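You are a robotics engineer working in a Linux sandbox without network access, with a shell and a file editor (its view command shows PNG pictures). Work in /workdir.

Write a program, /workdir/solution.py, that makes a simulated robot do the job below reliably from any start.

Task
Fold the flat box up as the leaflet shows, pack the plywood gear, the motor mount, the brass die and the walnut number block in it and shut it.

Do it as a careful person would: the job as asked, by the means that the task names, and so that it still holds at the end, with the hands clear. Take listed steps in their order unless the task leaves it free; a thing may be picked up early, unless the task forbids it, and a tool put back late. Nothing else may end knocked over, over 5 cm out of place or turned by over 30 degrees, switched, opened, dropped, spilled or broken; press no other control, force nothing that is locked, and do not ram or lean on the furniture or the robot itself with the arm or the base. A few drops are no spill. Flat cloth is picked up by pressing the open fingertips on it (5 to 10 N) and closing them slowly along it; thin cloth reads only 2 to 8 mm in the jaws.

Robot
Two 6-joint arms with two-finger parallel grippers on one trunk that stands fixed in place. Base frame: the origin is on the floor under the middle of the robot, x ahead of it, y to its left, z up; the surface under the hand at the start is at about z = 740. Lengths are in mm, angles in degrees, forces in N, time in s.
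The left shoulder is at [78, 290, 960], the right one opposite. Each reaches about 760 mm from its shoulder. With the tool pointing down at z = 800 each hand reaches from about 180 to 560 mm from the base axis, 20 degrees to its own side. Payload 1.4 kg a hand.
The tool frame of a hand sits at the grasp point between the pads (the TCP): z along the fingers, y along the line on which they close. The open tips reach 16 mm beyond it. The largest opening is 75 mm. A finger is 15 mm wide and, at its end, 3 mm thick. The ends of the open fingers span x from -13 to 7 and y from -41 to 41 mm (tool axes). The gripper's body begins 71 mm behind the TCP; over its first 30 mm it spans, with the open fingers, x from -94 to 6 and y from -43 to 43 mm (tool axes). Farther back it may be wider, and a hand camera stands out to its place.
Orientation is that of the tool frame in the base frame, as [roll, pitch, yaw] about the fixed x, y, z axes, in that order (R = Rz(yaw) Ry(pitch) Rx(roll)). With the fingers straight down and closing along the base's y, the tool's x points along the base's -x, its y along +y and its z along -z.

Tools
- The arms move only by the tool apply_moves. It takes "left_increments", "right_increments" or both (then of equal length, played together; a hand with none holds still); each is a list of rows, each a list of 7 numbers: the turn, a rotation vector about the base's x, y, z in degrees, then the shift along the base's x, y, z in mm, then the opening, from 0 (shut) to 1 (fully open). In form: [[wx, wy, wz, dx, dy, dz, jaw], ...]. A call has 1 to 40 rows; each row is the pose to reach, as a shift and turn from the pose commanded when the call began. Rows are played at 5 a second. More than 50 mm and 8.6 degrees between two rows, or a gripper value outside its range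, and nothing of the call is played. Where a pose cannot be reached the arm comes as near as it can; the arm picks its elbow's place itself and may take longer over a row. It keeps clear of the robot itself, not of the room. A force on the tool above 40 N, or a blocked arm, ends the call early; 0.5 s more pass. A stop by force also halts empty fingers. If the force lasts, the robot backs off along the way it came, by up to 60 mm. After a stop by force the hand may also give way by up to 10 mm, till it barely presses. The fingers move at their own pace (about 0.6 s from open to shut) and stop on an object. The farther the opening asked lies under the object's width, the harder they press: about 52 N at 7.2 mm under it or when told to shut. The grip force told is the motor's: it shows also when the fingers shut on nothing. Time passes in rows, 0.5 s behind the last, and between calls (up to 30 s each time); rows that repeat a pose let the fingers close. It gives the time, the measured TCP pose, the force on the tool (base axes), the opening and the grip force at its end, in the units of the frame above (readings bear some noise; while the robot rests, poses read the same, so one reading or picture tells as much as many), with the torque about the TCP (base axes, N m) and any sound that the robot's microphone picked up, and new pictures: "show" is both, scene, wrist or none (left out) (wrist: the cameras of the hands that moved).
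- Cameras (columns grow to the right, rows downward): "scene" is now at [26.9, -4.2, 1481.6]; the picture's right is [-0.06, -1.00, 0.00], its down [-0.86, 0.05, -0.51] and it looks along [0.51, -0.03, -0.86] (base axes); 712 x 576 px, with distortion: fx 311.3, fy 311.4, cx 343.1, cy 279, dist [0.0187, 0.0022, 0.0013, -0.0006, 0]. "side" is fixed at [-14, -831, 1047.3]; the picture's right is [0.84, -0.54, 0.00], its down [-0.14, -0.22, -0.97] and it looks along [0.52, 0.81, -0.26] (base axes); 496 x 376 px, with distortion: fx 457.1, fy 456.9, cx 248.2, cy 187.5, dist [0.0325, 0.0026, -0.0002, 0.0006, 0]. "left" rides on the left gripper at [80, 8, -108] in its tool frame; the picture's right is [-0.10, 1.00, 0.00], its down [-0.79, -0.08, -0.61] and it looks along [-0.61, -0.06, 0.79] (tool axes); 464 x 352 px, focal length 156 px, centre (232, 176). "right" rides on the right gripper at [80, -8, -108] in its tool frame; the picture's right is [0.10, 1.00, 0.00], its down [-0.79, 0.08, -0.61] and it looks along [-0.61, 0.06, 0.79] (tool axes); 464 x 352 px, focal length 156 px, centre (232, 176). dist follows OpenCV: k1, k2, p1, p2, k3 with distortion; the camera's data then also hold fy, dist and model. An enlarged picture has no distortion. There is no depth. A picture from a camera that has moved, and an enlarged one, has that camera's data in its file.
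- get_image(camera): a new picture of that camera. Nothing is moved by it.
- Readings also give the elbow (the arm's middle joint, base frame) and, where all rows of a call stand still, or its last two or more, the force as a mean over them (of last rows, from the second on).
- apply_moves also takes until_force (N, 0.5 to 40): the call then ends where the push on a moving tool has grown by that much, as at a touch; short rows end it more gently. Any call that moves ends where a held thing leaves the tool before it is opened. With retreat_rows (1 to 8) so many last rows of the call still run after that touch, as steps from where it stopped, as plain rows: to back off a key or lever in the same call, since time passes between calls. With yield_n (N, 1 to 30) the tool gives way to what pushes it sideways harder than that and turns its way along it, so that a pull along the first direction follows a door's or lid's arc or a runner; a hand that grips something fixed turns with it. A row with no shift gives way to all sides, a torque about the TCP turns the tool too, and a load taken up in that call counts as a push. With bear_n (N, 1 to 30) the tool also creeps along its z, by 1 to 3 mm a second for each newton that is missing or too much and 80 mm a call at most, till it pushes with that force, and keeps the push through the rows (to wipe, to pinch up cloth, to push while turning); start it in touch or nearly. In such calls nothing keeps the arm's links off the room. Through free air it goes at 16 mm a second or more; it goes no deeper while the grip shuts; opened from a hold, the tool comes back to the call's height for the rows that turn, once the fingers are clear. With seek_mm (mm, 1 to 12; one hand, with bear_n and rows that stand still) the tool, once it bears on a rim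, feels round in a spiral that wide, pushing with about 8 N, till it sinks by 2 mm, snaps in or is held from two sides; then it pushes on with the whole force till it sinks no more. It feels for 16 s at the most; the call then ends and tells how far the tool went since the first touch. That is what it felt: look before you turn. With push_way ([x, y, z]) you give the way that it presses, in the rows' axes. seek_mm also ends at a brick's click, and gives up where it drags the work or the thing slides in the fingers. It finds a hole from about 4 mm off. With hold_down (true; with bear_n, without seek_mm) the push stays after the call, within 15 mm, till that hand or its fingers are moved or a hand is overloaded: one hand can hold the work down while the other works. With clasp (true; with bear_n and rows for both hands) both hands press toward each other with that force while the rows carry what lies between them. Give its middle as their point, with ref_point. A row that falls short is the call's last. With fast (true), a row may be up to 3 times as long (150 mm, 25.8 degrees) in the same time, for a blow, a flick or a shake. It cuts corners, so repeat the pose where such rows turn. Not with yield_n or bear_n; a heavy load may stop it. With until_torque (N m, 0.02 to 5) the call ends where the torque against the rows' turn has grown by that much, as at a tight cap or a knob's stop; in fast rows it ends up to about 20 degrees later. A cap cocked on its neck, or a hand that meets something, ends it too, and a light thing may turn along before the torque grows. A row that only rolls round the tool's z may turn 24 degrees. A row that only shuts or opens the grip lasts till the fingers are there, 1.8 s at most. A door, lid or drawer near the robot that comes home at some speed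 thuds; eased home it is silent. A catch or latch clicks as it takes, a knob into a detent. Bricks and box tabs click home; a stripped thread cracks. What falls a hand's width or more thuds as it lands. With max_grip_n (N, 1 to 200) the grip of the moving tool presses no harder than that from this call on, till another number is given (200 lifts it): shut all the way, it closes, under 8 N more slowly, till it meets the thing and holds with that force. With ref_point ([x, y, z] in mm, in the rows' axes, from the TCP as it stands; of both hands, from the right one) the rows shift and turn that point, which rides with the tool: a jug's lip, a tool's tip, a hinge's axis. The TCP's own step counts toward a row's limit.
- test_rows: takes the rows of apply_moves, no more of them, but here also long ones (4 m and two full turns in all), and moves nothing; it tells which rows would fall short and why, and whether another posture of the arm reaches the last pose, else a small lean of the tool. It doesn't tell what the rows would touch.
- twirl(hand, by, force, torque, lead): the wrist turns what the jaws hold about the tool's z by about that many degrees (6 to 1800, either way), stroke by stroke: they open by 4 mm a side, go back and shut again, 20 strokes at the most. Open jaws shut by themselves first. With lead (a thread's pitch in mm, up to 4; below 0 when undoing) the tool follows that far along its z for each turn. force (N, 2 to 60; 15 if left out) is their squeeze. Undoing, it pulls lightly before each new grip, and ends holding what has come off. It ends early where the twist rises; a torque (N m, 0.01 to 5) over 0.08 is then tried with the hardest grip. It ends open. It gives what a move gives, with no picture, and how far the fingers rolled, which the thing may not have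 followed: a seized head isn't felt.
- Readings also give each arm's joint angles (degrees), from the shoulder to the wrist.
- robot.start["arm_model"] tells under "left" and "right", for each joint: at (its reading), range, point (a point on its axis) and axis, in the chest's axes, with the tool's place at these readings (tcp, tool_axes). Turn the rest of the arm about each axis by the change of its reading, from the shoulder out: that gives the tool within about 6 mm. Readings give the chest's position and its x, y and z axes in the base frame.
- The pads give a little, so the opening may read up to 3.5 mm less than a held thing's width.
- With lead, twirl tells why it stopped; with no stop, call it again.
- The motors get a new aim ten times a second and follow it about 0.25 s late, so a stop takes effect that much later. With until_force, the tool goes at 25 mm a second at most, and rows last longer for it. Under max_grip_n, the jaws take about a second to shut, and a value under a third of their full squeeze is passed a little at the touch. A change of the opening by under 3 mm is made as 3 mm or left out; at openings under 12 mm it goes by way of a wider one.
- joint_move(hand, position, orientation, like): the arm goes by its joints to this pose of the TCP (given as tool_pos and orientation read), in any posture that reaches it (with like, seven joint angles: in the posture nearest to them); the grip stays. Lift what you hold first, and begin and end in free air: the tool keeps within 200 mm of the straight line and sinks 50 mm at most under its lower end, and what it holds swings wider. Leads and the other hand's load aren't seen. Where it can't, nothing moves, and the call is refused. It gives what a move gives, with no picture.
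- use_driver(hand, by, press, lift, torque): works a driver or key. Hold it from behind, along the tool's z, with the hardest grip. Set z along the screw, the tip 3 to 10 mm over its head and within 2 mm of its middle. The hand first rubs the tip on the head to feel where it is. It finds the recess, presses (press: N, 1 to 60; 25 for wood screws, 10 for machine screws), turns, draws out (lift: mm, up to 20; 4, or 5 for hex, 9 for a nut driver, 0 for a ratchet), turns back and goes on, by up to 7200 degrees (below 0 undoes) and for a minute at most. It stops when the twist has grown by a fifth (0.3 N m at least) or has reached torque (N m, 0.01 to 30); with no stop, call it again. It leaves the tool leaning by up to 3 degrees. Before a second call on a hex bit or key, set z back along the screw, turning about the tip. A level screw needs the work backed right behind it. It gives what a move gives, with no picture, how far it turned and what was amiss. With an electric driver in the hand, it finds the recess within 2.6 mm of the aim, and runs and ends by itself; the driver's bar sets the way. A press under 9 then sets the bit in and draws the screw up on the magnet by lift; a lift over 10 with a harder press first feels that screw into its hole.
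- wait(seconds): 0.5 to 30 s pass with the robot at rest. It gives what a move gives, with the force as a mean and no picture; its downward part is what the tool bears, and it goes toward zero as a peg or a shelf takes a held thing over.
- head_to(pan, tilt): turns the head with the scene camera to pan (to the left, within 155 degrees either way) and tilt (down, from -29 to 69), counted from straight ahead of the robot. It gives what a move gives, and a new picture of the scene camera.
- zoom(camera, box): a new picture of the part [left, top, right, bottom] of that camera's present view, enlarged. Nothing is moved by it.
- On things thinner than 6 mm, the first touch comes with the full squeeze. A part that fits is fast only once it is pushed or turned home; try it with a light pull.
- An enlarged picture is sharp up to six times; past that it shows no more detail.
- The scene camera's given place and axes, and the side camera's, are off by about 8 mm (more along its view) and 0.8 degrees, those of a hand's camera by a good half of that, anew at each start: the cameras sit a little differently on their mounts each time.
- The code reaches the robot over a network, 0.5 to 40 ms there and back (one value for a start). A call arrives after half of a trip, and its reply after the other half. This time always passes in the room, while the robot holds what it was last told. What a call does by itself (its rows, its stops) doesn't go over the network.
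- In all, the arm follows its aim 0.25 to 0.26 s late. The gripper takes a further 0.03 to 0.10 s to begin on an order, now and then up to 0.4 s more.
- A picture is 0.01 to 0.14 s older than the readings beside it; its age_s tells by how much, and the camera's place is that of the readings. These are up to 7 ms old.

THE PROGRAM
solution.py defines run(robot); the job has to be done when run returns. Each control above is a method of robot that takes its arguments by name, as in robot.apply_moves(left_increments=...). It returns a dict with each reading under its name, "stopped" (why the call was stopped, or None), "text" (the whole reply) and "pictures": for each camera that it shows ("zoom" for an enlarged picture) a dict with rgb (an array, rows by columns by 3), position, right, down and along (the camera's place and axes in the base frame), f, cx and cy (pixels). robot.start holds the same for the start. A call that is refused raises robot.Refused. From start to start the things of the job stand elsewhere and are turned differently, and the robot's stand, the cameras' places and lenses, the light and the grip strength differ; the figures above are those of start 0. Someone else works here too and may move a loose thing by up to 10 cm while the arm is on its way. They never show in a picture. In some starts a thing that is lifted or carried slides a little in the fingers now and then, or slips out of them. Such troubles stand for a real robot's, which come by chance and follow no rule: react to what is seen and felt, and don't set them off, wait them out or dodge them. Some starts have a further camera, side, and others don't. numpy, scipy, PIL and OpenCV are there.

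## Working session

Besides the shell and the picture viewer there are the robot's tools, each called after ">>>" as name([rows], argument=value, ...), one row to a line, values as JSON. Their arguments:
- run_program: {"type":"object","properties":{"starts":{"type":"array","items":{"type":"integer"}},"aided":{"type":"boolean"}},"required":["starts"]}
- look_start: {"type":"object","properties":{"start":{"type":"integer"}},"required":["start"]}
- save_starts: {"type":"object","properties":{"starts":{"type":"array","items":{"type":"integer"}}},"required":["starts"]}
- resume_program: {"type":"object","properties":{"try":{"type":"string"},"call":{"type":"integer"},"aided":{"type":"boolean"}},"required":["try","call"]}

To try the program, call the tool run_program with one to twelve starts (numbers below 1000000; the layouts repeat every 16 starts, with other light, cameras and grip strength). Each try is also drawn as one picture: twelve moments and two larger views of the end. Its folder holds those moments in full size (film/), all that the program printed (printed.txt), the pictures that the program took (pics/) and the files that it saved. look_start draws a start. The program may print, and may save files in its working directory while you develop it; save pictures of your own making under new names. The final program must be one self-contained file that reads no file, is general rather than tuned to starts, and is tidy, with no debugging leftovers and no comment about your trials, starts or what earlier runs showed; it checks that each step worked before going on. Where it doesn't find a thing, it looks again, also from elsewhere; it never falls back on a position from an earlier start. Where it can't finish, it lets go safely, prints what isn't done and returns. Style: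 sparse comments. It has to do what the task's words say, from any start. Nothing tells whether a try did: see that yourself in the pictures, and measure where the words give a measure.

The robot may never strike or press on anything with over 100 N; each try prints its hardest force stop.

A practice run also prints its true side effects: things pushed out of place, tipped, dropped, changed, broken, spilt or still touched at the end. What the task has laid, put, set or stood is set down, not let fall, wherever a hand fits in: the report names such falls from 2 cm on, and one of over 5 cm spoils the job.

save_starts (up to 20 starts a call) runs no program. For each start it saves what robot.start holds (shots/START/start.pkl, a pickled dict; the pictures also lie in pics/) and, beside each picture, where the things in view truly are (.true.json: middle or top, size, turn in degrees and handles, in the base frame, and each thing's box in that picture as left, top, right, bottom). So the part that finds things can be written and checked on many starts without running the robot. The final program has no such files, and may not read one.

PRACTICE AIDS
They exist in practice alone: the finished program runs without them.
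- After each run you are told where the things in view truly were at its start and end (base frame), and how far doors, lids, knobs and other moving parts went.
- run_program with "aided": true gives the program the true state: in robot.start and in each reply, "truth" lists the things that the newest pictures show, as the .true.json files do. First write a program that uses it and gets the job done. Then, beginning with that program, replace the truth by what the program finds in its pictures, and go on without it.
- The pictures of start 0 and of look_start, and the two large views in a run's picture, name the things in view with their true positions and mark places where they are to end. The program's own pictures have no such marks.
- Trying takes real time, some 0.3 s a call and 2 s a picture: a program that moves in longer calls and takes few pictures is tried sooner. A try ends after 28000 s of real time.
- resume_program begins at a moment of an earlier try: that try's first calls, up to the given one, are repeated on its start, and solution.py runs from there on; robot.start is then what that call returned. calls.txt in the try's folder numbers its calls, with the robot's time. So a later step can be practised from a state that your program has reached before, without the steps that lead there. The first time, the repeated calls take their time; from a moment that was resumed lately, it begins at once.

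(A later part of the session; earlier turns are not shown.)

>>> run_program(starts=[175,170,162,164,168,171,160,174,173,166,165,172])

```text
start 175: the program ran to its end; ended at 1361 s after 685 calls; force stops 1, the hardest at 40 N; side effects: none; picture: runs/095_start175/film.png
truly, at the start (base frame, mm): flat box middle [345.0, -180.0, 741.0], turned 112.0 degrees; plywood gear middle [511.0, 93.0, 749.0], turned -29.0 degrees; flat box inside top [344.0, -181.0, 743.0], turned 112.0 degrees; motor mount middle [609.0, -89.0, 748.0], turned 149.0 degrees; brass die middle [656.0, -37.0, 748.0], turned 114.0 degrees; walnut number block middle [710.0, 95.0, 749.0], turned 30.0 degrees; flat box back wall middle [246.0, -220.0, 741.0], turned to -0.0 degrees (shut 90.0, open 0.0); flat box right side middle [303.0, -76.0, 741.0], turned to 0.0 degrees (shut 90.0, open 0.0); flat box right back ear middle [204.0, -116.0, 741.0], turned to 0.0 degrees (shut 90.0, open 0.0); flat box front wall middle [445.0, -140.0, 741.0], turned to -0.0 degrees (shut 90.0, open 0.0); flat box left side middle [387.0, -284.0, 741.0], turned to 0.0 degrees (shut 90.0, open 0.0); flat box right front ear middle [403.0, -36.0, 741.0], turned to -0.0 degrees (shut 90.0, open 0.0); flat box left back ear middle [288.0, -324.0, 741.0], turned to 0.0 degrees (shut 90.0, open 0.0); flat box lid middle [151.0, -258.0, 741.0], turned to 0.0 degrees (shut 90.0, open 0.0); flat box right lid wing middle [110.0, -165.0, 741.0], turned to 0.0 degrees (shut 90.0, open 0.0); flat box wall top middle [471.0, -129.0, 741.0], turned to -0.0 degrees (shut 90.0, open 0.0)
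truly, at the end (base frame, mm): flat box middle [419.0, -60.0, 741.0], turned 173.0 degrees; plywood gear middle [383.0, -37.0, 752.0], turned -4.0 degrees; flat box inside top [419.0, -61.0, 743.0], turned 173.0 degrees; motor mount middle [380.0, -97.0, 751.0], turned -7.0 degrees; brass die middle [446.0, -103.0, 751.0], turned 62.0 degrees; walnut number block middle [452.0, -47.0, 752.0], turned -8.0 degrees; box leaflet middle [541.0, -462.0, 873.0], turned -139.0 degrees; flat box back wall middle [409.0, -142.0, 767.0], turned to 87.4 degrees (shut 90.0, open 0.0); flat box right back ear middle [352.0, -130.0, 767.0], turned to 89.4 degrees (shut 90.0, open 0.0); flat box left back ear middle [467.0, -145.0, 767.0], turned to 89.4 degrees (shut 90.0, open 0.0); flat box lid middle [418.0, -67.0, 794.0], turned to 91.3 degrees (shut 90.0, open 0.0); carriage middle [594.0, 163.0, 754.0], turned -124.0 degrees; flat box right lid wing middle [337.0, -53.0, 775.0], turned to 87.9 degrees (shut 90.0, open 0.0); flat box wall top middle [429.0, 18.0, 793.0], turned to 78.9 degrees (shut 90.0, open 0.0); flat box left lid wing middle [499.0, -74.0, 775.0], turned to 93.0 degrees (shut 90.0, open 0.0); flat box right side middle [333.0, -49.0, 767.0], turned to 89.5 degrees (shut 90.0, open 0.0)
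truly, parts that move: flat box back wall turns from 90 (shut) to 0 (open) degrees: -0 at the start, -1.2 to 90.5 on the way, 87.4 at the end; flat box right side turns from 90 (shut) to 0 (open) degrees: 0 at the start, 0 to 140.5 on the way, 89.5 at the end; flat box right back ear turns from 90 (shut) to 0 (open) degrees: 0 at the start, -9.2 to 155.9 on the way, 89.4 at the end; flat box front wall turns from 90 (shut) to 0 (open) degrees: -0 at the start, -0.3 to 91.6 on the way, 89.6 at the end; flat box left side turns from 90 (shut) to 0 (open) degrees: 0 at the start, 0 to 140.9 on the way, 89.5 at the end; flat box right front ear turns from 90 (shut) to 0 (open) degrees: -0 at the start, -9 to 148.2 on the way, 89.6 at the end; flat box left back ear turns from 90 (shut) to 0 (open) degrees: 0 at the start, -10 to 145.1 on the way, 89.4 at the end; flat box lid turns from 90 (shut) to 0 (open) degrees: 0 at the start, -0.6 to 92 on the way, 91.3 at the end

start 170: the program ran to its end; ended at 1270 s after 625 calls; force stops 0; side effects: none; picture: runs/095_start170/film.png
truly, at the start (base frame, mm): flat box middle [323.0, -173.0, 741.0], turned 138.0 degrees; plywood gear middle [554.0, 11.0, 749.0], turned 29.0 degrees; flat box inside top [322.0, -174.0, 743.0], turned 138.0 degrees; motor mount middle [667.0, -63.0, 748.0], turned 62.0 degrees; brass die middle [580.0, -116.0, 748.0], turned 37.0 degrees; walnut number block middle [675.0, 75.0, 749.0], turned 173.0 degrees; flat box back wall middle [251.0, -253.0, 741.0], turned to -0.0 degrees (shut 90.0, open 0.0); flat box right side middle [239.0, -98.0, 741.0], turned to 0.0 degrees (shut 90.0, open 0.0); flat box right back ear middle [168.0, -178.0, 741.0], turned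 to 0.0 degrees (shut 90.0, open 0.0); flat box front wall middle [395.0, -93.0, 741.0], turned to -0.0 degrees (shut 90.0, open 0.0); flat box left side middle [406.0, -248.0, 741.0], turned to 0.0 degrees (shut 90.0, open 0.0); flat box left back ear middle [335.0, -327.0, 741.0], turned to 0.0 degrees (shut 90.0, open 0.0); flat box right front ear middle [311.0, -18.0, 741.0], turned to -0.0 degrees (shut 90.0, open 0.0); flat box wall top middle [414.0, -71.0, 741.0], turned to -0.0 degrees (shut 90.0, open 0.0); flat box lid middle [183.0, -329.0, 741.0], turned to 0.0 degrees (shut 90.0, open 0.0); flat box left front ear middle [478.0, -168.0, 741.0], turned to -0.0 degrees (shut 90.0, open 0.0)
truly, at the end (base frame, mm): flat box middle [402.0, -83.0, 741.0], turned 163.0 degrees; plywood gear middle [372.0, -48.0, 752.0], turned 77.0 degrees; flat box inside top [401.0, -85.0, 743.0], turned 163.0 degrees; motor mount middle [426.0, -131.0, 751.0], turned -17.0 degrees; brass die middle [441.0, -71.0, 751.0], turned 78.0 degrees; walnut number block middle [353.0, -114.0, 752.0], turned 74.0 degrees; box leaflet middle [476.0, -488.0, 873.0], turned -139.0 degrees; flat box left back ear middle [435.0, -175.0, 767.0], turned to 89.9 degrees (shut 90.0, open 0.0); flat box back wall middle [378.0, -162.0, 767.0], turned to 87.5 degrees (shut 90.0, open 0.0); flat box right back ear middle [324.0, -142.0, 767.0], turned to 89.4 degrees (shut 90.0, open 0.0); flat box lid middle [400.0, -90.0, 794.0], turned to 91.5 degrees (shut 90.0, open 0.0); flat box left lid wing middle [478.0, -110.0, 774.0], turned to 93.7 degrees (shut 90.0, open 0.0); carriage middle [523.0, 163.0, 754.0], turned -124.0 degrees; flat box left side middle [485.0, -108.0, 767.0],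 turned to 89.6 degrees (shut 90.0, open 0.0); flat box right lid wing middle [322.0, -63.0, 774.0], turned to 88.5 degrees (shut 90.0, open 0.0); flat box right side middle [319.0, -58.0, 767.0], turned to 89.5 degrees (shut 90.0, open 0.0)
truly, parts that move: flat box back wall turns from 90 (shut) to 0 (open) degrees: -0 at the start, -0.3 to 90.5 on the way, 87.5 at the end; flat box right side turns from 90 (shut) to 0 (open) degrees: 0 at the start, 0 to 135.8 on the way, 89.5 at the end; flat box right back ear turns from 90 (shut) to 0 (open) degrees: 0 at the start, -2.7 to 153.4 on the way, 89.4 at the end; flat box front wall turns from 90 (shut) to 0 (open) degrees: -0 at the start, -0.2 to 91.7 on the way, 89.6 at the end; flat box left side turns from 90 (shut) to 0 (open) degrees: 0 at the start, 0 to 141.1 on the way, 89.6 at the end; flat box left back ear turns from 90 (shut) to 0 (open) degrees: 0 at the start, -13.5 to 156.9 on the way, 89.9 at the end; flat box right front ear turns from 90 (shut) to 0 (open) degrees: -0 at the start, -2.7 to 148.9 on the way, 89.6 at the end; flat box wall top turns from 90 (shut) to 0 (open) degrees: -0 at the start, -0.1 to 79.7 on the way, 79 at the end

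start 162: the program ran to its end; ended at 1223 s after 615 calls; force stops 2, the hardest at 40 N; side effects: none; picture: runs/095_start162/film.png
truly, at the start (base frame, mm): flat box middle [268.0, -203.0, 741.0], turned 160.0 degrees; plywood gear middle [465.0, -12.0, 749.0], turned -94.0 degrees; flat box inside top [267.0, -205.0, 743.0], turned 160.0 degrees; motor mount middle [577.0, 38.0, 748.0], turned 51.0 degrees; brass die middle [614.0, 110.0, 748.0], turned -97.0 degrees; walnut number block middle [670.0, 26.0, 749.0], turned -101.0 degrees; flat box front wall middle [305.0, -103.0, 741.0], turned to -0.0 degrees (shut 90.0, open 0.0); flat box wall top middle [315.0, -76.0, 741.0], turned to -0.0 degrees (shut 90.0, open 0.0); flat box inner wall middle [325.0, -49.0, 741.0], turned to -0.0 degrees (shut 90.0, open 0.0); flat box left front ear middle [410.0, -141.0, 741.0], turned to -0.0 degrees (shut 90.0, open 0.0); flat box right front ear middle [200.0, -64.0, 741.0], turned to -0.0 degrees (shut 90.0, open 0.0); flat box left side middle [373.0, -242.0, 741.0], turned to 0.0 degrees (shut 90.0, open 0.0); flat box right side middle [163.0, -164.0, 741.0], turned to 0.0 degrees (shut 90.0, open 0.0); carriage middle [523.0, 163.0, 754.0], turned -124.0 degrees; flat box back wall middle [231.0, -304.0, 741.0], turned to -0.0 degrees (shut 90.0, open 0.0); flat box left back ear middle [336.0, -342.0, 741.0], turned to 0.0 degrees (shut 90.0, open 0.0)
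truly, at the end (base frame, mm): flat box middle [393.0, -32.0, 741.0], turned 164.0 degrees; plywood gear middle [435.0, -13.0, 752.0], turned -52.0 degrees; flat box inside top [393.0, -33.0, 743.0], turned 164.0 degrees; motor mount middle [413.0, -75.0, 751.0], turned 75.0 degrees; brass die middle [352.0, -63.0, 751.0], turned -168.0 degrees; walnut number block middle [368.0, 1.0, 752.0], turned 74.0 degrees; box leaflet middle [525.0, -403.0, 873.0], turned -127.0 degrees; flat box left back ear middle [428.0, -123.0, 767.0], turned to 89.4 degrees (shut 90.0, open 0.0); flat box back wall middle [371.0, -111.0, 767.0], turned to 87.6 degrees (shut 90.0, open 0.0); carriage middle [523.0, 163.0, 754.0], turned -124.0 degrees; flat box right back ear middle [317.0, -92.0, 766.0], turned to 89.5 degrees (shut 90.0, open 0.0); flat box wall top middle [415.0, 44.0, 793.0], turned to 78.7 degrees (shut 90.0, open 0.0); flat box right front ear middle [360.0, 59.0, 766.0], turned to 89.6 degrees (shut 90.0, open 0.0); flat box lid middle [392.0, -39.0, 792.0], turned to 93.1 degrees (shut 90.0, open 0.0); flat box front wall middle [416.0, 47.0, 767.0], turned to 89.6 degrees (shut 90.0, open 0.0); flat box inner wall middle [414.0, 40.0, 769.0], turned to 100.4 degrees (shut 90.0, open 0.0)
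truly, parts that move: flat box front wall turns from 90 (shut) to 0 (open) degrees: -0 at the start, -0.3 to 91.5 on the way, 89.6 at the end; flat box wall top turns from 90 (shut) to 0 (open) degrees: -0 at the start, -0 to 80.8 on the way, 78.7 at the end; flat box inner wall turns from 90 (shut) to 0 (open) degrees: -0 at the start, -0 to 121.2 on the way, 100.4 at the end; flat box left front ear turns from 90 (shut) to 0 (open) degrees: -0 at the start, -12.3 to 144.7 on the way, 89.6 at the end; flat box right front ear turns from 90 (shut) to 0 (open) degrees: -0 at the start, -9.3 to 147 on the way, 89.6 at the end; flat box left side turns from 90 (shut) to 0 (open) degrees: 0 at the start, 0 to 142.1 on the way, 89.6 at the end; flat box right side turns from 90 (shut) to 0 (open) degrees: 0 at the start, 0 to 140.7 on the way, 91.2 at the end; flat box back wall turns from 90 (shut) to 0 (open) degrees: -0 at the start, -0.2 to 90.5 on the way, 87.6 at the end

start 164: the program ran to its end; ended at 854 s after 376 calls; force stops 1, the hardest at 40 N; side effects: none; picture: runs/095_start164/film.png
truly, at the start (base frame, mm): flat box middle [263.0, -170.0, 741.0], turned 140.0 degrees; plywood gear middle [624.0, -113.0, 749.0], turned 99.0 degrees; flat box inside top [262.0, -171.0, 743.0], turned 140.0 degrees; motor mount middle [544.0, 0.0, 748.0], turned -147.0 degrees; brass die middle [555.0, -229.0, 748.0], turned -13.0 degrees; walnut number block middle [715.0, -1.0, 749.0], turned 55.0 degrees; flat box left side middle [349.0, -242.0, 741.0], turned to 0.0 degrees (shut 90.0, open 0.0); flat box right front ear middle [246.0, -16.0, 741.0], turned to -0.0 degrees (shut 90.0, open 0.0); flat box left front ear middle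 [418.0, -159.0, 741.0], turned to -0.0 degrees (shut 90.0, open 0.0); flat box inner wall middle [368.0, -44.0, 741.0], turned to -0.0 degrees (shut 90.0, open 0.0); flat box wall top middle [350.0, -66.0, 741.0], turned to -0.0 degrees (shut 90.0, open 0.0); flat box front wall middle [332.0, -88.0, 741.0], turned to -0.0 degrees (shut 90.0, open 0.0); flat box left back ear middle [280.0, -324.0, 741.0], turned to 0.0 degrees (shut 90.0, open 0.0); flat box back wall middle [194.0, -252.0, 741.0], turned to -0.0 degrees (shut 90.0, open 0.0); flat box right side middle [177.0, -98.0, 741.0], turned to -0.0 degrees (shut 90.0, open 0.0); flat box left lid wing middle [204.0, -398.0, 741.0], turned to 0.0 degrees (shut 90.0, open 0.0)
truly, at the end (base frame, mm): flat box middle [368.0, -219.0, 741.0], turned 159.0 degrees; plywood gear middle [624.0, -113.0, 749.0], turned 99.0 degrees; flat box inside top [367.0, -220.0, 743.0], turned 159.0 degrees; motor mount middle [447.0, 100.0, 748.0], turned -128.0 degrees; brass die middle [555.0, -229.0, 748.0], turned -13.0 degrees; walnut number block middle [571.0, -299.0, 749.0], turned 50.0 degrees; flat box left back ear middle [396.0, -314.0, 770.0], turned to 88.2 degrees (shut 90.0, open 0.0); flat box right back ear middle [281.0, -270.0, 772.0], turned to 88.1 degrees (shut 90.0, open 0.0); flat box left side middle [451.0, -251.0, 767.0], turned to 82.8 degrees (shut 90.0, open 0.0); flat box back wall middle [329.0, -319.0, 742.0], turned to 0.0 degrees (shut 90.0, open 0.0); flat box lid middle [292.0, -414.0, 742.0], turned to -0.0 degrees (shut 90.0, open 0.0); flat box right side middle [283.0, -186.0, 767.0], turned to 80.1 degrees (shut 90.0, open 0.0); flat box left lid wing middle [385.0, -453.0, 742.0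], turned to 0.1 degrees (shut 90.0, open 0.0); flat box left front ear middle [454.0, -165.0, 770.0], turned to 84.2 degrees (shut 90.0, open 0.0); flat box inner wall middle [415.0, -96.0, 807.0], turned to 18.7 degrees (shut 90.0, open 0.0); flat box right front ear middle [339.0, -121.0, 772.0], turned to 85.3 degrees (shut 90.0, open 0.0)
truly, parts that move: flat box left side turns from 90 (shut) to 0 (open) degrees: 0 at the start, 0 to 141.7 on the way, 82.8 at the end; flat box right front ear turns from 90 (shut) to 0 (open) degrees: -0 at the start, -1 to 146.8 on the way, 85.3 at the end; flat box left front ear turns from 90 (shut) to 0 (open) degrees: -0 at the start, -11.5 to 146.1 on the way, 84.2 at the end; flat box inner wall turns from 90 (shut) to 0 (open) degrees: -0 at the start, -0.6 to 40.8 on the way, 18.7 at the end; flat box wall top turns from 90 (shut) to 0 (open) degrees: -0 at the start, -3.5 to 11.1 on the way, 2.2 at the end; flat box front wall turns from 90 (shut) to 0 (open) degrees: -0 at the start, -2.4 to 90.6 on the way, 46.3 at the end; flat box left back ear turns from 90 (shut) to 0 (open) degrees: 0 at the start, -11.7 to 152.1 on the way, 88.2 at the end; flat box back wall turns from 90 (shut) to 0 (open) degrees: -0 at the start, -0.1 to 0.6 on the way, 0 at the end
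Not done: the box is not folded, because there is no place where the hands can get at the box.

start 168: the program ran to its end; ended at 1156 s after 560 calls; force stops 0; side effects: none; picture: runs/095_start168/film.png
truly, at the start (base frame, mm): flat box middle [261.0, 62.0, 741.0], turned -172.0 degrees; plywood gear middle [343.0, 376.0, 749.0], turned -27.0 degrees; flat box inside top [262.0, 61.0, 743.0], turned -172.0 degrees; motor mount middle [551.0, 526.0, 748.0], turned 84.0 degrees; brass die middle [356.0, 568.0, 748.0], turned -124.0 degrees; walnut number block middle [534.0, 392.0, 749.0], turned -13.0 degrees; flat box back wall middle [276.0, -44.0, 741.0], turned to -0.0 degrees (shut 90.0, open 0.0); flat box left side middle [372.0, 77.0, 741.0], turned to 0.0 degrees (shut 90.0, open 0.0); flat box right side middle [150.0, 47.0, 741.0], turned to -0.0 degrees (shut 90.0, open 0.0); carriage middle [255.0, 485.0, 754.0], turned -79.0 degrees; flat box front wall middle [247.0, 169.0, 741.0], turned to -0.0 degrees (shut 90.0, open 0.0); flat box left back ear middle [387.0, -28.0, 741.0], turned to 0.0 degrees (shut 90.0, open 0.0); flat box right back ear middle [165.0, -59.0, 741.0], turned to 0.0 degrees (shut 90.0, open 0.0); flat box wall top middle [243.0, 197.0, 741.0], turned to -0.0 degrees (shut 90.0, open 0.0); flat box left front ear middle [358.0, 184.0, 741.0], turned to -0.0 degrees (shut 90.0, open 0.0); flat box right front ear middle [136.0, 154.0, 741.0], turned to -0.0 degrees (shut 90.0, open 0.0)
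truly, at the end (base frame, mm): flat box middle [375.0, -63.0, 741.0], turned 171.0 degrees; plywood gear middle [340.0, -36.0, 752.0], turned 133.0 degrees; flat box inside top [374.0, -65.0, 743.0], turned 171.0 degrees; motor mount middle [397.0, -112.0, 751.0], turned -11.0 degrees; brass die middle [408.0, -51.0, 751.0], turned 113.0 degrees; walnut number block middle [328.0, -100.0, 752.0], turned -99.0 degrees; guide rod middle [445.0, -530.0, 809.0], turned -90.0 degrees; flat box left back ear middle [420.0, -150.0, 767.0], turned to 89.4 degrees (shut 90.0, open 0.0); flat box back wall middle [362.0, -145.0, 767.0], turned to 87.4 degrees (shut 90.0, open 0.0); carriage middle [255.0, 485.0, 754.0], turned -79.0 degrees; flat box right back ear middle [305.0, -132.0, 767.0], turned to 89.4 degrees (shut 90.0, open 0.0); lead screw middle [445.0, -585.0, 816.0], turned -90.0 degrees; flat box lid middle [374.0, -71.0, 794.0], turned to 91.3 degrees (shut 90.0, open 0.0); flat box left lid wing middle [454.0, -80.0, 775.0], turned to 94.6 degrees (shut 90.0, open 0.0); flat box left side middle [460.0, -77.0, 767.0], turned to 89.5 degrees (shut 90.0, open 0.0); flat box right lid wing middle [294.0, -54.0, 775.0], turned to 92.0 degrees (shut 90.0, open 0.0)
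truly, parts that move: flat box back wall turns from 90 (shut) to 0 (open) degrees: -0 at the start, -0.5 to 90.5 on the way, 87.4 at the end; flat box left side turns from 90 (shut) to 0 (open) degrees: 0 at the start, 0 to 135.5 on the way, 89.5 at the end; flat box right side turns from 90 (shut) to 0 (open) degrees: -0 at the start, -0 to 135.8 on the way, 89.5 at the end; flat box front wall turns from 90 (shut) to 0 (open) degrees: -0 at the start, -0.3 to 92.5 on the way, 89.6 at the end; flat box left back ear turns from 90 (shut) to 0 (open) degrees: 0 at the start, -2.2 to 154.6 on the way, 89.4 at the end; flat box right back ear turns from 90 (shut) to 0 (open) degrees: 0 at the start, -2.7 to 152.2 on the way, 89.4 at the end; flat box wall top turns from 90 (shut) to 0 (open) degrees: -0 at the start, -0.1 to 80.2 on the way, 78.8 at the end; flat box left front ear turns from 90 (shut) to 0 (open) degrees: -0 at the start, -2.2 to 142.4 on the way, 89.6 at the end

start 171: the program ran to its end; ended at 1281 s after 671 calls; force stops 2, the hardest at 40 N; side effects: none; picture: runs/095_start171/film.png
truly, at the start (base frame, mm): flat box middle [455.0, -164.0, 741.0], turned 149.0 degrees; plywood gear middle [494.0, 286.0, 749.0], turned -112.0 degrees; flat box inside top [454.0, -166.0, 743.0], turned 149.0 degrees; motor mount middle [550.0, 135.0, 748.0], turned -143.0 degrees; brass die middle [316.0, 102.0, 748.0], turned 78.0 degrees; walnut number block middle [585.0, 235.0, 749.0], turned -119.0 degrees; flat box right side middle [359.0, -106.0, 741.0], turned to 0.0 degrees (shut 90.0, open 0.0); flat box right back ear middle [303.0, -197.0, 741.0], turned to 0.0 degrees (shut 90.0, open 0.0); flat box right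 front ear middle [415.0, -14.0, 741.0], turned to -0.0 degrees (shut 90.0, open 0.0); flat box back wall middle [399.0, -256.0, 741.0], turned to -0.0 degrees (shut 90.0, open 0.0); carriage middle [355.0, 285.0, 754.0], turned -79.0 degrees; flat box right lid wing middle [257.0, -292.0, 741.0], turned to 0.0 degrees (shut 90.0, open 0.0); flat box front wall middle [511.0, -73.0, 741.0], turned to -0.0 degrees (shut 90.0, open 0.0); flat box lid middle [346.0, -343.0, 741.0], turned to 0.0 degrees (shut 90.0, open 0.0); flat box wall top middle [526.0, -48.0, 741.0], turned to -0.0 degrees (shut 90.0, open 0.0); flat box inner wall middle [541.0, -24.0, 741.0], turned to -0.0 degrees (shut 90.0, open 0.0)
truly, at the end (base frame, mm): flat box middle [379.0, -82.0, 741.0], turned 175.0 degrees; plywood gear middle [417.0, -63.0, 752.0], turned 116.0 degrees; flat box inside top [379.0, -83.0, 743.0], turned 175.0 degrees; motor mount middle [334.0, -122.0, 751.0], turned 176.0 degrees; brass die middle [344.0, -57.0, 751.0], turned -35.0 degrees; walnut number block middle [403.0, -129.0, 752.0], turned 174.0 degrees; carriage middle [355.0, 285.0, 754.0], turned -79.0 degrees; flat box back wall middle [372.0, -164.0, 767.0], turned to 87.4 degrees (shut 90.0, open 0.0); flat box left back ear middle [430.0, -165.0, 767.0], turned to 89.4 degrees (shut 90.0, open 0.0); flat box right back ear middle [314.0, -154.0, 767.0], turned to 89.4 degrees (shut 90.0, open 0.0); flat box lid middle [379.0, -89.0, 794.0], turned to 91.3 degrees (shut 90.0, open 0.0); flat box left lid wing middle [460.0, -93.0, 775.0], turned to 93.1 degrees (shut 90.0, open 0.0); flat box right lid wing middle [298.0, -77.0, 775.0], turned to 92.6 degrees (shut 90.0, open 0.0); flat box left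 side middle [466.0, -90.0, 767.0], turned to 89.5 degrees (shut 90.0, open 0.0); flat box right side middle [293.0, -73.0, 767.0], turned to 89.5 degrees (shut 90.0, open 0.0); flat box wall top middle [387.0, -3.0, 793.0], turned to 79.1 degrees (shut 90.0, open 0.0)
truly, parts that move: flat box right side turns from 90 (shut) to 0 (open) degrees: 0 at the start, 0 to 137 on the way, 89.5 at the end; flat box right back ear turns from 90 (shut) to 0 (open) degrees: 0 at the start, -4.9 to 155.5 on the way, 89.4 at the end; flat box right front ear turns from 90 (shut) to 0 (open) degrees: -0 at the start, -5 to 155.3 on the way, 89.6 at the end; flat box back wall turns from 90 (shut) to 0 (open) degrees: -0 at the start, -0.3 to 90.5 on the way, 87.4 at the end; flat box right lid wing turns from 90 (shut) to 0 (open) degrees: 0 at the start, 0 to 155.8 on the way, 92.6 at the end; flat box front wall turns from 90 (shut) to 0 (open) degrees: -0 at the start, -0.3 to 92.2 on the way, 89.6 at the end; flat box lid turns from 90 (shut) to 0 (open) degrees: 0 at the start, -0.6 to 92 on the way, 91.3 at the end; flat box wall top turns from 90 (shut) to 0 (open) degrees: -0 at the start, -0 to 79.8 on the way, 79.1 at the end

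start 160: the program ran to its end; ended at 1317 s after 647 calls; force stops 0; side effects: none; picture: runs/095_start160/film.png
truly, at the start (base frame, mm): flat box middle [368.0, -81.0, 741.0], turned 158.0 degrees; plywood gear middle [698.0, 20.0, 749.0], turned 1.0 degrees; flat box inside top [368.0, -83.0, 743.0], turned 158.0 degrees; motor mount middle [769.0, -110.0, 748.0], turned 160.0 degrees; brass die middle [742.0, 139.0, 748.0], turned -130.0 degrees; walnut number block middle [573.0, 48.0, 749.0], turned 91.0 degrees; flat box back wall middle [328.0, -181.0, 741.0], turned to -0.0 degrees (shut 90.0, open 0.0); flat box left back ear middle [432.0, -222.0, 741.0], turned to 0.0 degrees (shut 90.0, open 0.0); flat box lid middle [290.0, -275.0, 741.0], turned to 0.0 degrees (shut 90.0, open 0.0); flat box left lid wing middle [383.0, -316.0, 741.0], turned to 0.0 degrees (shut 90.0, open 0.0); flat box right back ear middle [225.0, -138.0, 741.0], turned to 0.0 degrees (shut 90.0, open 0.0); flat box left side middle [472.0, -123.0, 741.0], turned to 0.0 degrees (shut 90.0, open 0.0); flat box right lid wing middle [195.0, -240.0, 741.0], turned to 0.0 degrees (shut 90.0, open 0.0); flat box right side middle [264.0, -39.0, 741.0], turned to 0.0 degrees (shut 90.0, open 0.0); flat box right front ear middle [305.0, 60.0, 741.0], turned to -0.0 degrees (shut 90.0, open 0.0); flat box lid flap middle [254.0, -366.0, 741.0], turned to 0.0 degrees (shut 90.0, open 0.0)
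truly, at the end (base frame, mm): flat box middle [389.0, -3.0, 741.0], turned 162.0 degrees; plywood gear middle [406.0, -49.0, 752.0], turned -78.0 degrees; flat box inside top [389.0, -5.0, 743.0], turned 162.0 degrees; motor mount middle [359.0, 31.0, 751.0], turned 162.0 degrees; brass die middle [340.0, -32.0, 751.0], turned 125.0 degrees; walnut number block middle [429.0, 5.0, 752.0], turned -18.0 degrees; box leaflet middle [482.0, -419.0, 873.0], turned -145.0 degrees; flat box wall top middle [413.0, 71.0, 793.0], turned to 79.0 degrees (shut 90.0, open 0.0); flat box right front ear middle [359.0, 89.0, 767.0], turned to 89.6 degrees (shut 90.0, open 0.0); flat box left back ear middle [420.0, -96.0, 767.0], turned to 89.9 degrees (shut 90.0, open 0.0); carriage middle [594.0, 233.0, 754.0], turned -124.0 degrees; flat box back wall middle [363.0, -82.0, 767.0], turned to 87.5 degrees (shut 90.0, open 0.0); flat box front wall middle [414.0, 75.0, 767.0], turned to 89.6 degrees (shut 90.0, open 0.0); flat box lid flap middle [411.0, 64.0, 775.0], turned to 88.3 degrees (shut 90.0, open 0.0); flat box inner wall middle [412.0, 68.0, 769.0], turned to 100.1 degrees (shut 90.0, open 0.0); flat box right back ear middle [309.0, -59.0, 767.0], turned to 89.8 degrees (shut 90.0, open 0.0)
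truly, parts that move: flat box back wall turns from 90 (shut) to 0 (open) degrees: -0 at the start, -0.9 to 90.5 on the way, 87.5 at the end; flat box left back ear turns from 90 (shut) to 0 (open) degrees: 0 at the start, -11.9 to 157.5 on the way, 89.9 at the end; flat box lid turns from 90 (shut) to 0 (open) degrees: 0 at the start, -0.7 to 92 on the way, 91.2 at the end; flat box left lid wing turns from 90 (shut) to 0 (open) degrees: 0 at the start, 0 to 155.9 on the way, 93.1 at the end; flat box right back ear turns from 90 (shut) to 0 (open) degrees: 0 at the start, -8.1 to 155.3 on the way, 89.8 at the end; flat box left side turns from 90 (shut) to 0 (open) degrees: 0 at the start, 0 to 141.8 on the way, 89.6 at the end; flat box right lid wing turns from 90 (shut) to 0 (open) degrees: 0 at the start, 0 to 155.9 on the way, 92.9 at the end; flat box right side turns from 90 (shut) to 0 (open) degrees: 0 at the start, 0 to 140 on the way, 89.5 at the end

start 174: the program ran to its end; ended at 1371 s after 702 calls; force stops 6, the hardest at 40 N; side effects: none; picture: runs/095_start174/film.png
truly, at the start (base frame, mm): flat box middle [325.0, -154.0, 741.0], turned 123.0 degrees; plywood gear middle [702.0, 154.0, 749.0], turned 101.0 degrees; flat box inside top [324.0, -155.0, 743.0], turned 123.0 degrees; motor mount middle [558.0, -33.0, 748.0], turned 109.0 degrees; brass die middle [504.0, 60.0, 748.0], turned 18.0 degrees; walnut number block middle [713.0, -9.0, 749.0], turned 27.0 degrees; flat box left side middle [387.0, -248.0, 741.0], turned to 0.0 degrees (shut 90.0, open 0.0); flat box back wall middle [236.0, -213.0, 741.0], turned to -0.0 degrees (shut 90.0, open 0.0); flat box left back ear middle [297.0, -307.0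, 741.0], turned to 0.0 degrees (shut 90.0, open 0.0); flat box front wall middle [415.0, -96.0, 741.0], turned to -0.0 degrees (shut 90.0, open 0.0); flat box left front ear middle [477.0, -189.0, 741.0], turned to -0.0 degrees (shut 90.0, open 0.0); flat box right side middle [264.0, -60.0, 741.0], turned to -0.0 degrees (shut 90.0, open 0.0); flat box wall top middle [439.0, -80.0, 741.0], turned to -0.0 degrees (shut 90.0, open 0.0); flat box right back ear middle [175.0, -119.0, 741.0], turned to 0.0 degrees (shut 90.0, open 0.0); flat box lid middle [150.0, -269.0, 741.0], turned to -0.0 degrees (shut 90.0, open 0.0); flat box left lid wing middle [203.0, -356.0, 741.0], turned to 0.0 degrees (shut 90.0, open 0.0)
truly, at the end (base frame, mm): flat box middle [372.0, -63.0, 741.0], turned 178.0 degrees; plywood gear middle [332.0, -37.0, 752.0], turned 104.0 degrees; flat box inside top [372.0, -65.0, 743.0], turned 178.0 degrees; motor mount middle [333.0, -96.0, 751.0], turned -91.0 degrees; brass die middle [410.0, -43.0, 751.0], turned 36.0 degrees; walnut number block middle [410.0, -102.0, 752.0], turned 89.0 degrees; flat box back wall middle [369.0, -146.0, 767.0], turned to 87.4 degrees (shut 90.0, open 0.0); flat box left back ear middle [428.0, -143.0, 767.0], turned to 89.4 degrees (shut 90.0, open 0.0); box leaflet middle [613.0, -401.0, 873.0], turned -134.0 degrees; flat box right back ear middle [311.0, -140.0, 767.0], turned to 89.4 degrees (shut 90.0, open 0.0); flat box lid middle [372.0, -70.0, 795.0], turned to 90.4 degrees (shut 90.0, open 0.0); flat box left lid wing middle [453.0, -69.0, 776.0], turned to 92.2 degrees (shut 90.0, open 0.0); flat box right lid wing middle [290.0, -64.0, 776.0], turned to 91.8 degrees (shut 90.0, open 0.0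); flat box left side middle [459.0, -66.0, 767.0], turned to 89.5 degrees (shut 90.0, open 0.0); flat box right side middle [285.0, -60.0, 767.0], turned to 89.5 degrees (shut 90.0, open 0.0); carriage middle [594.0, 163.0, 754.0], turned -124.0 degrees
truly, parts that move: flat box left side turns from 90 (shut) to 0 (open) degrees: 0 at the start, 0 to 140.4 on the way, 89.5 at the end; flat box back wall turns from 90 (shut) to 0 (open) degrees: -0 at the start, -0.4 to 90.5 on the way, 87.4 at the end; flat box left back ear turns from 90 (shut) to 0 (open) degrees: 0 at the start, -8.9 to 149.3 on the way, 89.4 at the end; flat box front wall turns from 90 (shut) to 0 (open) degrees: -0 at the start, -1.6 to 91.3 on the way, 89.5 at the end; flat box left front ear turns from 90 (shut) to 0 (open) degrees: -0 at the start, -8.6 to 146.7 on the way, 89.6 at the end; flat box right side turns from 90 (shut) to 0 (open) degrees: -0 at the start, -0 to 139.4 on the way, 89.5 at the end; flat box wall top turns from 90 (shut) to 0 (open) degrees: -0 at the start, -1.5 to 79.9 on the way, 79.3 at the end; flat box right back ear turns from 90 (shut) to 0 (open) degrees: 0 at the start, -6.8 to 153.2 on the way, 89.4 at the end

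start 173: the program ran to its end; ended at 1173 s after 594 calls; force stops 2, the hardest at 40 N; side effects: none; picture: runs/095_start173/film.png
truly, at the start (base frame, mm): flat box middle [333.0, -137.0, 741.0], turned 116.0 degrees; plywood gear middle [600.0, -73.0, 749.0], turned 159.0 degrees; flat box inside top [331.0, -138.0, 743.0], turned 116.0 degrees; motor mount middle [658.0, 96.0, 748.0], turned -154.0 degrees; brass die middle [707.0, -123.0, 748.0], turned -127.0 degrees; walnut number block middle [432.0, 135.0, 749.0], turned 156.0 degrees; flat box back wall middle [237.0, -184.0, 741.0], turned to -0.0 degrees (shut 90.0, open 0.0); flat box left back ear middle [286.0, -284.0, 741.0], turned to 0.0 degrees (shut 90.0, open 0.0); flat box left side middle [382.0, -238.0, 741.0], turned to 0.0 degrees (shut 90.0, open 0.0); flat box right back ear middle [188.0, -83.0, 741.0], turned to 0.0 degrees (shut 90.0, open 0.0); flat box right side middle [284.0, -36.0, 741.0], turned to 0.0 degrees (shut 90.0, open 0.0); flat box lid middle [145.0, -229.0, 741.0], turned to 0.0 degrees (shut 90.0, open 0.0); flat box front wall middle [429.0, -90.0, 741.0], turned to -0.0 degrees (shut 90.0, open 0.0); flat box left lid wing middle [187.0, -322.0, 741.0], turned to 0.0 degrees (shut 90.0, open 0.0); flat box right lid wing middle [97.0, -139.0, 741.0], turned to 0.0 degrees (shut 90.0, open 0.0); flat box wall top middle [455.0, -77.0, 741.0], turned to -0.0 degrees (shut 90.0, open 0.0)
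truly, at the end (base frame, mm): flat box middle [391.0, -5.0, 741.0], turned 161.0 degrees; plywood gear middle [405.0, -55.0, 752.0], turned -116.0 degrees; flat box inside top [390.0, -7.0, 743.0], turned 161.0 degrees; motor mount middle [426.0, 1.0, 751.0], turned 160.0 degrees; brass die middle [346.0, -33.0, 751.0], turned 63.0 degrees; walnut number block middle [363.0, 22.0, 752.0], turned 71.0 degrees; box leaflet middle [504.0, -398.0, 873.0], turned -141.0 degrees; flat box right front ear middle [361.0, 87.0, 767.0], turned to 89.6 degrees (shut 90.0, open 0.0); flat box wall top middle [416.0, 69.0, 793.0], turned to 78.8 degrees (shut 90.0, open 0.0); flat box left back ear middle [421.0, -98.0, 767.0], turned to 89.4 degrees (shut 90.0, open 0.0); flat box back wall middle [365.0, -84.0, 767.0], turned to 87.5 degrees (shut 90.0, open 0.0); flat box front wall middle [417.0, 72.0, 767.0], turned to 89.6 degrees (shut 90.0, open 0.0); carriage middle [594.0, 233.0, 754.0], turned -124.0 degrees; flat box lid flap middle [413.0, 61.0, 774.0], turned to 87.9 degrees (shut 90.0, open 0.0); flat box inner wall middle [415.0, 66.0, 769.0], turned to 100.2 degrees (shut 90.0, open 0.0); flat box right back ear middle [311.0, -61.0, 767.0], turned to 89.5 degrees (shut 90.0, open 0.0)
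truly, parts that move: flat box back wall turns from 90 (shut) to 0 (open) degrees: -0 at the start, -0.6 to 90.5 on the way, 87.5 at the end; flat box left back ear turns from 90 (shut) to 0 (open) degrees: 0 at the start, -9.3 to 149.6 on the way, 89.4 at the end; flat box left side turns from 90 (shut) to 0 (open) degrees: 0 at the start, 0 to 140.5 on the way, 89.5 at the end; flat box right back ear turns from 90 (shut) to 0 (open) degrees: 0 at the start, -10.2 to 156.2 on the way, 89.5 at the end; flat box right side turns from 90 (shut) to 0 (open) degrees: 0 at the start, 0 to 141 on the way, 88.7 at the end; flat box lid turns from 90 (shut) to 0 (open) degrees: 0 at the start, -0.6 to 92.2 on the way, 91.7 at the end; flat box front wall turns from 90 (shut) to 0 (open) degrees: -0 at the start, -0.4 to 91.9 on the way, 89.6 at the end; flat box left lid wing turns from 90 (shut) to 0 (open) degrees: 0 at the start, 0 to 155.6 on the way, 92.8 at the end

start 166: the program ran to its end; ended at 1081 s after 532 calls; force stops 0; side effects: none; picture: runs/095_start166/film.png
truly, at the start (base frame, mm): flat box middle [342.0, -128.0, 741.0], turned 126.0 degrees; plywood gear middle [436.0, 114.0, 749.0], turned -122.0 degrees; flat box inside top [340.0, -129.0, 743.0], turned 126.0 degrees; motor mount middle [688.0, 167.0, 748.0], turned 15.0 degrees; brass die middle [526.0, 166.0, 748.0], turned 120.0 degrees; walnut number block middle [611.0, 50.0, 749.0], turned 145.0 degrees; flat box right front ear middle [364.0, 25.0, 741.0], turned to -0.0 degrees (shut 90.0, open 0.0); flat box right side middle [276.0, -37.0, 741.0], turned to 0.0 degrees (shut 90.0, open 0.0); flat box right back ear middle [190.0, -99.0, 741.0],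 turned to 0.0 degrees (shut 90.0, open 0.0); flat box back wall middle [254.0, -191.0, 741.0], turned to -0.0 degrees (shut 90.0, open 0.0); flat box right lid wing middle [110.0, -169.0, 741.0], turned to 0.0 degrees (shut 90.0, open 0.0); flat box inner wall middle [475.0, -32.0, 741.0], turned to -0.0 degrees (shut 90.0, open 0.0); flat box front wall middle [429.0, -66.0, 741.0], turned to -0.0 degrees (shut 90.0, open 0.0); flat box lid middle [171.0, -250.0, 741.0], turned to 0.0 degrees (shut 90.0, open 0.0); flat box wall top middle [452.0, -49.0, 741.0], turned to -0.0 degrees (shut 90.0, open 0.0); carriage middle [594.0, 233.0, 754.0], turned -124.0 degrees
truly, at the end (base frame, mm): flat box middle [392.0, -8.0, 741.0], turned 167.0 degrees; plywood gear middle [365.0, 22.0, 752.0], turned 94.0 degrees; flat box inside top [391.0, -9.0, 743.0], turned 167.0 degrees; motor mount middle [420.0, -45.0, 751.0], turned -103.0 degrees; brass die middle [427.0, 7.0, 751.0], turned 128.0 degrees; walnut number block middle [351.0, -40.0, 752.0], turned 167.0 degrees; box leaflet middle [551.0, -376.0, 873.0], turned -138.0 degrees; flat box left back ear middle [431.0, -97.0, 767.0], turned to 89.4 degrees (shut 90.0, open 0.0); flat box back wall middle [374.0, -89.0, 767.0], turned to 87.4 degrees (shut 90.0, open 0.0); flat box wall top middle [409.0, 69.0, 793.0], turned to 79.5 degrees (shut 90.0, open 0.0); flat box right front ear middle [353.0, 81.0, 767.0], turned to 89.6 degrees (shut 90.0, open 0.0); carriage middle [594.0, 233.0, 754.0], turned -124.0 degrees; flat box front wall middle [410.0, 72.0, 767.0], turned to 89.5 degrees (shut 90.0, open 0.0); flat box right back ear middle [318.0, -72.0, 767.0], turned to 89.4 degrees (shut 90.0, open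 0.0); flat box lid flap middle [407.0, 61.0, 774.0], turned to 88.1 degrees (shut 90.0, open 0.0); flat box inner wall middle [408.0, 65.0, 769.0], turned to 99.6 degrees (shut 90.0, open 0.0)
truly, parts that move: flat box right front ear turns from 90 (shut) to 0 (open) degrees: -0 at the start, -8.5 to 149.1 on the way, 89.6 at the end; flat box right side turns from 90 (shut) to 0 (open) degrees: 0 at the start, 0 to 140.3 on the way, 89.5 at the end; flat box right back ear turns from 90 (shut) to 0 (open) degrees: 0 at the start, -8.7 to 151.6 on the way, 89.4 at the end; flat box back wall turns from 90 (shut) to 0 (open) degrees: -0 at the start, -1 to 90.5 on the way, 87.4 at the end; flat box right lid wing turns from 90 (shut) to 0 (open) degrees: 0 at the start, 0 to 152 on the way, 90.3 at the end; flat box inner wall turns from 90 (shut) to 0 (open) degrees: -0 at the start, -0.6 to 122.7 on the way, 99.6 at the end; flat box front wall turns from 90 (shut) to 0 (open) degrees: -0 at the start, -0.2 to 92 on the way, 89.5 at the end; flat box lid turns from 90 (shut) to 0 (open) degrees: 0 at the start, -0.6 to 92 on the way, 91.5 at the end

start 165: the program ran to its end; ended at 1182 s after 584 calls; force stops 0; side effects: none; picture: runs/095_start165/film.png
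truly, at the start (base frame, mm): flat box middle [392.0, -136.0, 741.0], turned 124.0 degrees; plywood gear middle [508.0, 93.0, 749.0], turned 35.0 degrees; flat box inside top [390.0, -137.0, 743.0], turned 124.0 degrees; motor mount middle [684.0, 187.0, 748.0], turned 57.0 degrees; brass die middle [739.0, 56.0, 748.0], turned -24.0 degrees; walnut number block middle [600.0, 122.0, 749.0], turned 131.0 degrees; flat box back wall middle [302.0, -195.0, 741.0], turned to -0.0 degrees (shut 90.0, open 0.0); flat box right back ear middle [241.0, -102.0, 741.0], turned to 0.0 degrees (shut 90.0, open 0.0); carriage middle [559.0, 198.0, 754.0], turned -124.0 degrees; flat box right front ear middle [419.0, 17.0, 741.0], turned to -0.0 degrees (shut 90.0, open 0.0); flat box right side middle [329.0, -43.0, 741.0], turned to 0.0 degrees (shut 90.0, open 0.0); flat box lid middle [218.0, -252.0, 741.0], turned to 0.0 degrees (shut 90.0, open 0.0); flat box right lid wing middle [159.0, -169.0, 741.0], turned to 0.0 degrees (shut 90.0, open 0.0); flat box left back ear middle [365.0, -288.0, 741.0], turned to 0.0 degrees (shut 90.0, open 0.0); flat box left side middle [454.0, -229.0, 741.0], turned to 0.0 degrees (shut 90.0, open 0.0); flat box left lid wing middle [271.0, -338.0, 741.0], turned to 0.0 degrees (shut 90.0, open 0.0)
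truly, at the end (base frame, mm): flat box middle [361.0, 1.0, 741.0], turned 170.0 degrees; plywood gear middle [386.0, -39.0, 752.0], turned 156.0 degrees; flat box inside top [361.0, -1.0, 743.0], turned 170.0 degrees; motor mount middle [395.0, 20.0, 751.0], turned -10.0 degrees; brass die middle [318.0, -33.0, 751.0], turned -120.0 degrees; walnut number block middle [329.0, 25.0, 752.0], turned 80.0 degrees; box leaflet middle [546.0, -364.0, 873.0], turned -144.0 degrees; flat box wall top middle [375.0, 78.0, 793.0], turned to 79.3 degrees (shut 90.0, open 0.0); flat box left back ear middle [405.0, -87.0, 767.0], turned to 89.4 degrees (shut 90.0, open 0.0); carriage middle [559.0, 198.0, 754.0], turned -124.0 degrees; flat box back wall middle [347.0, -81.0, 767.0], turned to 87.4 degrees (shut 90.0, open 0.0); flat box right front ear middle [318.0, 88.0, 767.0], turned to 89.6 degrees (shut 90.0, open 0.0); flat box front wall middle [375.0, 81.0, 767.0], turned to 89.5 degrees (shut 90.0, open 0.0); flat box lid flap middle [373.0, 70.0, 775.0], turned to 88.2 degrees (shut 90.0, open 0.0); flat box inner wall middle [374.0, 74.0, 769.0], turned to 99.8 degrees (shut 90.0, open 0.0); flat box left front ear middle [431.0, 68.0, 767.0], turned to 89.6 degrees (shut 90.0, open 0.0)
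truly, parts that move: flat box back wall turns from 90 (shut) to 0 (open) degrees: -0 at the start, -0.4 to 90.5 on the way, 87.4 at the end; flat box right back ear turns from 90 (shut) to 0 (open) degrees: 0 at the start, -9.2 to 154.1 on the way, 89.4 at the end; flat box right front ear turns from 90 (shut) to 0 (open) degrees: -0 at the start, -9 to 147.6 on the way, 89.6 at the end; flat box right side turns from 90 (shut) to 0 (open) degrees: 0 at the start, 0 to 140.5 on the way, 89.5 at the end; flat box lid turns from 90 (shut) to 0 (open) degrees: 0 at the start, -0.6 to 92 on the way, 91.4 at the end; flat box right lid wing turns from 90 (shut) to 0 (open) degrees: 0 at the start, 0 to 151.1 on the way, 89.7 at the end; flat box left back ear turns from 90 (shut) to 0 (open) degrees: 0 at the start, -9.7 to 152.5 on the way, 89.4 at the end; flat box left side turns from 90 (shut) to 0 (open) degrees: 0 at the start, 0 to 140.8 on the way, 89.5 at the end

start 172: the program ran to its end; ended at 232 s after 127 calls; force stops 0; side effects: none; picture: runs/095_start172/film.png
truly, at the start (base frame, mm): flat box middle [261.0, -146.0, 741.0], turned 138.0 degrees; plywood gear middle [512.0, -19.0, 749.0], turned 159.0 degrees; flat box inside top [260.0, -147.0, 743.0], turned 138.0 degrees; motor mount middle [647.0, 228.0, 748.0], turned -50.0 degrees; brass die middle [655.0, 27.0, 748.0], turned 125.0 degrees; walnut number block middle [381.0, 106.0, 749.0], turned 80.0 degrees; flat box front wall middle [332.0, -65.0, 741.0], turned to -0.0 degrees (shut 90.0, open 0.0); flat box wall top middle [352.0, -44.0, 741.0], turned to -0.0 degrees (shut 90.0, open 0.0); flat box left side middle [345.0, -220.0, 741.0], turned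 to 0.0 degrees (shut 90.0, open 0.0); flat box left front ear middle [416.0, -139.0, 741.0], turned to -0.0 degrees (shut 90.0, open 0.0); flat box inner wall middle [370.0, -22.0, 741.0], turned to -0.0 degrees (shut 90.0, open 0.0); flat box right front ear middle [249.0, 9.0, 741.0], turned to -0.0 degrees (shut 90.0, open 0.0); flat box right side middle [177.0, -71.0, 741.0], turned to 0.0 degrees (shut 90.0, open 0.0); flat box back wall middle [190.0, -226.0, 741.0], turned to -0.0 degrees (shut 90.0, open 0.0); flat box left back ear middle [274.0, -300.0, 741.0], turned to 0.0 degrees (shut 90.0, open 0.0); flat box lid middle [123.0, -302.0, 741.0], turned to 0.0 degrees (shut 90.0, open 0.0)
truly, at the end (base frame, mm): flat box middle [260.0, -145.0, 741.0], turned 138.0 degrees; plywood gear middle [512.0, -19.0, 749.0], turned 159.0 degrees; flat box inside top [259.0, -146.0, 743.0], turned 138.0 degrees; motor mount middle [647.0, 228.0, 748.0], turned -50.0 degrees; brass die middle [655.0, 27.0, 748.0], turned 125.0 degrees; walnut number block middle [381.0, 106.0, 749.0], turned 80.0 degrees; box leaflet middle [446.0, -495.0, 873.0], turned -132.0 degrees; flat box left back ear middle [267.0, -294.0, 760.0], turned to 0.0 degrees (shut 90.0, open 0.0); flat box left side middle [338.0, -214.0, 760.0], turned to 46.5 degrees (shut 90.0, open 0.0); flat box left front ear middle [409.0, -133.0, 760.0], turned to 0.0 degrees (shut 90.0, open 0.0); flat box left lid wing middle [195.0, -371.0, 742.0], turned to 0.0 degrees (shut 90.0, open 0.0); carriage middle [523.0, 163.0, 754.0], turned -124.0 degrees; flat box back wall middle [189.0, -225.0, 742.0], turned to 0.0 degrees (shut 90.0, open 0.0); flat box lid middle [121.0, -301.0, 742.0], turned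 to -0.0 degrees (shut 90.0, open 0.0); flat box front wall middle [331.0, -64.0, 742.0], turned to 0.2 degrees (shut 90.0, open 0.0); flat box wall top middle [350.0, -43.0, 742.0], turned to -0.0 degrees (shut 90.0, open 0.0)
truly, parts that move: flat box front wall turns from 90 (shut) to 0 (open) degrees: -0 at the start, -0 to 0.2 on the way, 0.2 at the end; flat box wall top turns from 90 (shut) to 0 (open) degrees: -0 at the start, -0 to -0 on the way, -0 at the end; flat box left side turns from 90 (shut) to 0 (open) degrees: 0 at the start, 0 to 94.4 on the way, 46.5 at the end; flat box left front ear turns from 90 (shut) to 0 (open) degrees: -0 at the start, -0 to -0 on the way, 0 at the end; flat box inner wall turns from 90 (shut) to 0 (open) degrees: -0 at the start, -0 to -0 on the way, -0 at the end; flat box right front ear turns from 90 (shut) to 0 (open) degrees: -0 at the start, -0 to -0 on the way, 0 at the end; flat box right side turns from 90 (shut) to 0 (open) degrees: 0 at the start, 0 to 0 on the way, 0 at the end; flat box back wall turns from 90 (shut) to 0 (open) degrees: -0 at the start, -0 to -0 on the way, 0 at the end
Not done: the box is not folded, because the motor mount is not to be seen.
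```

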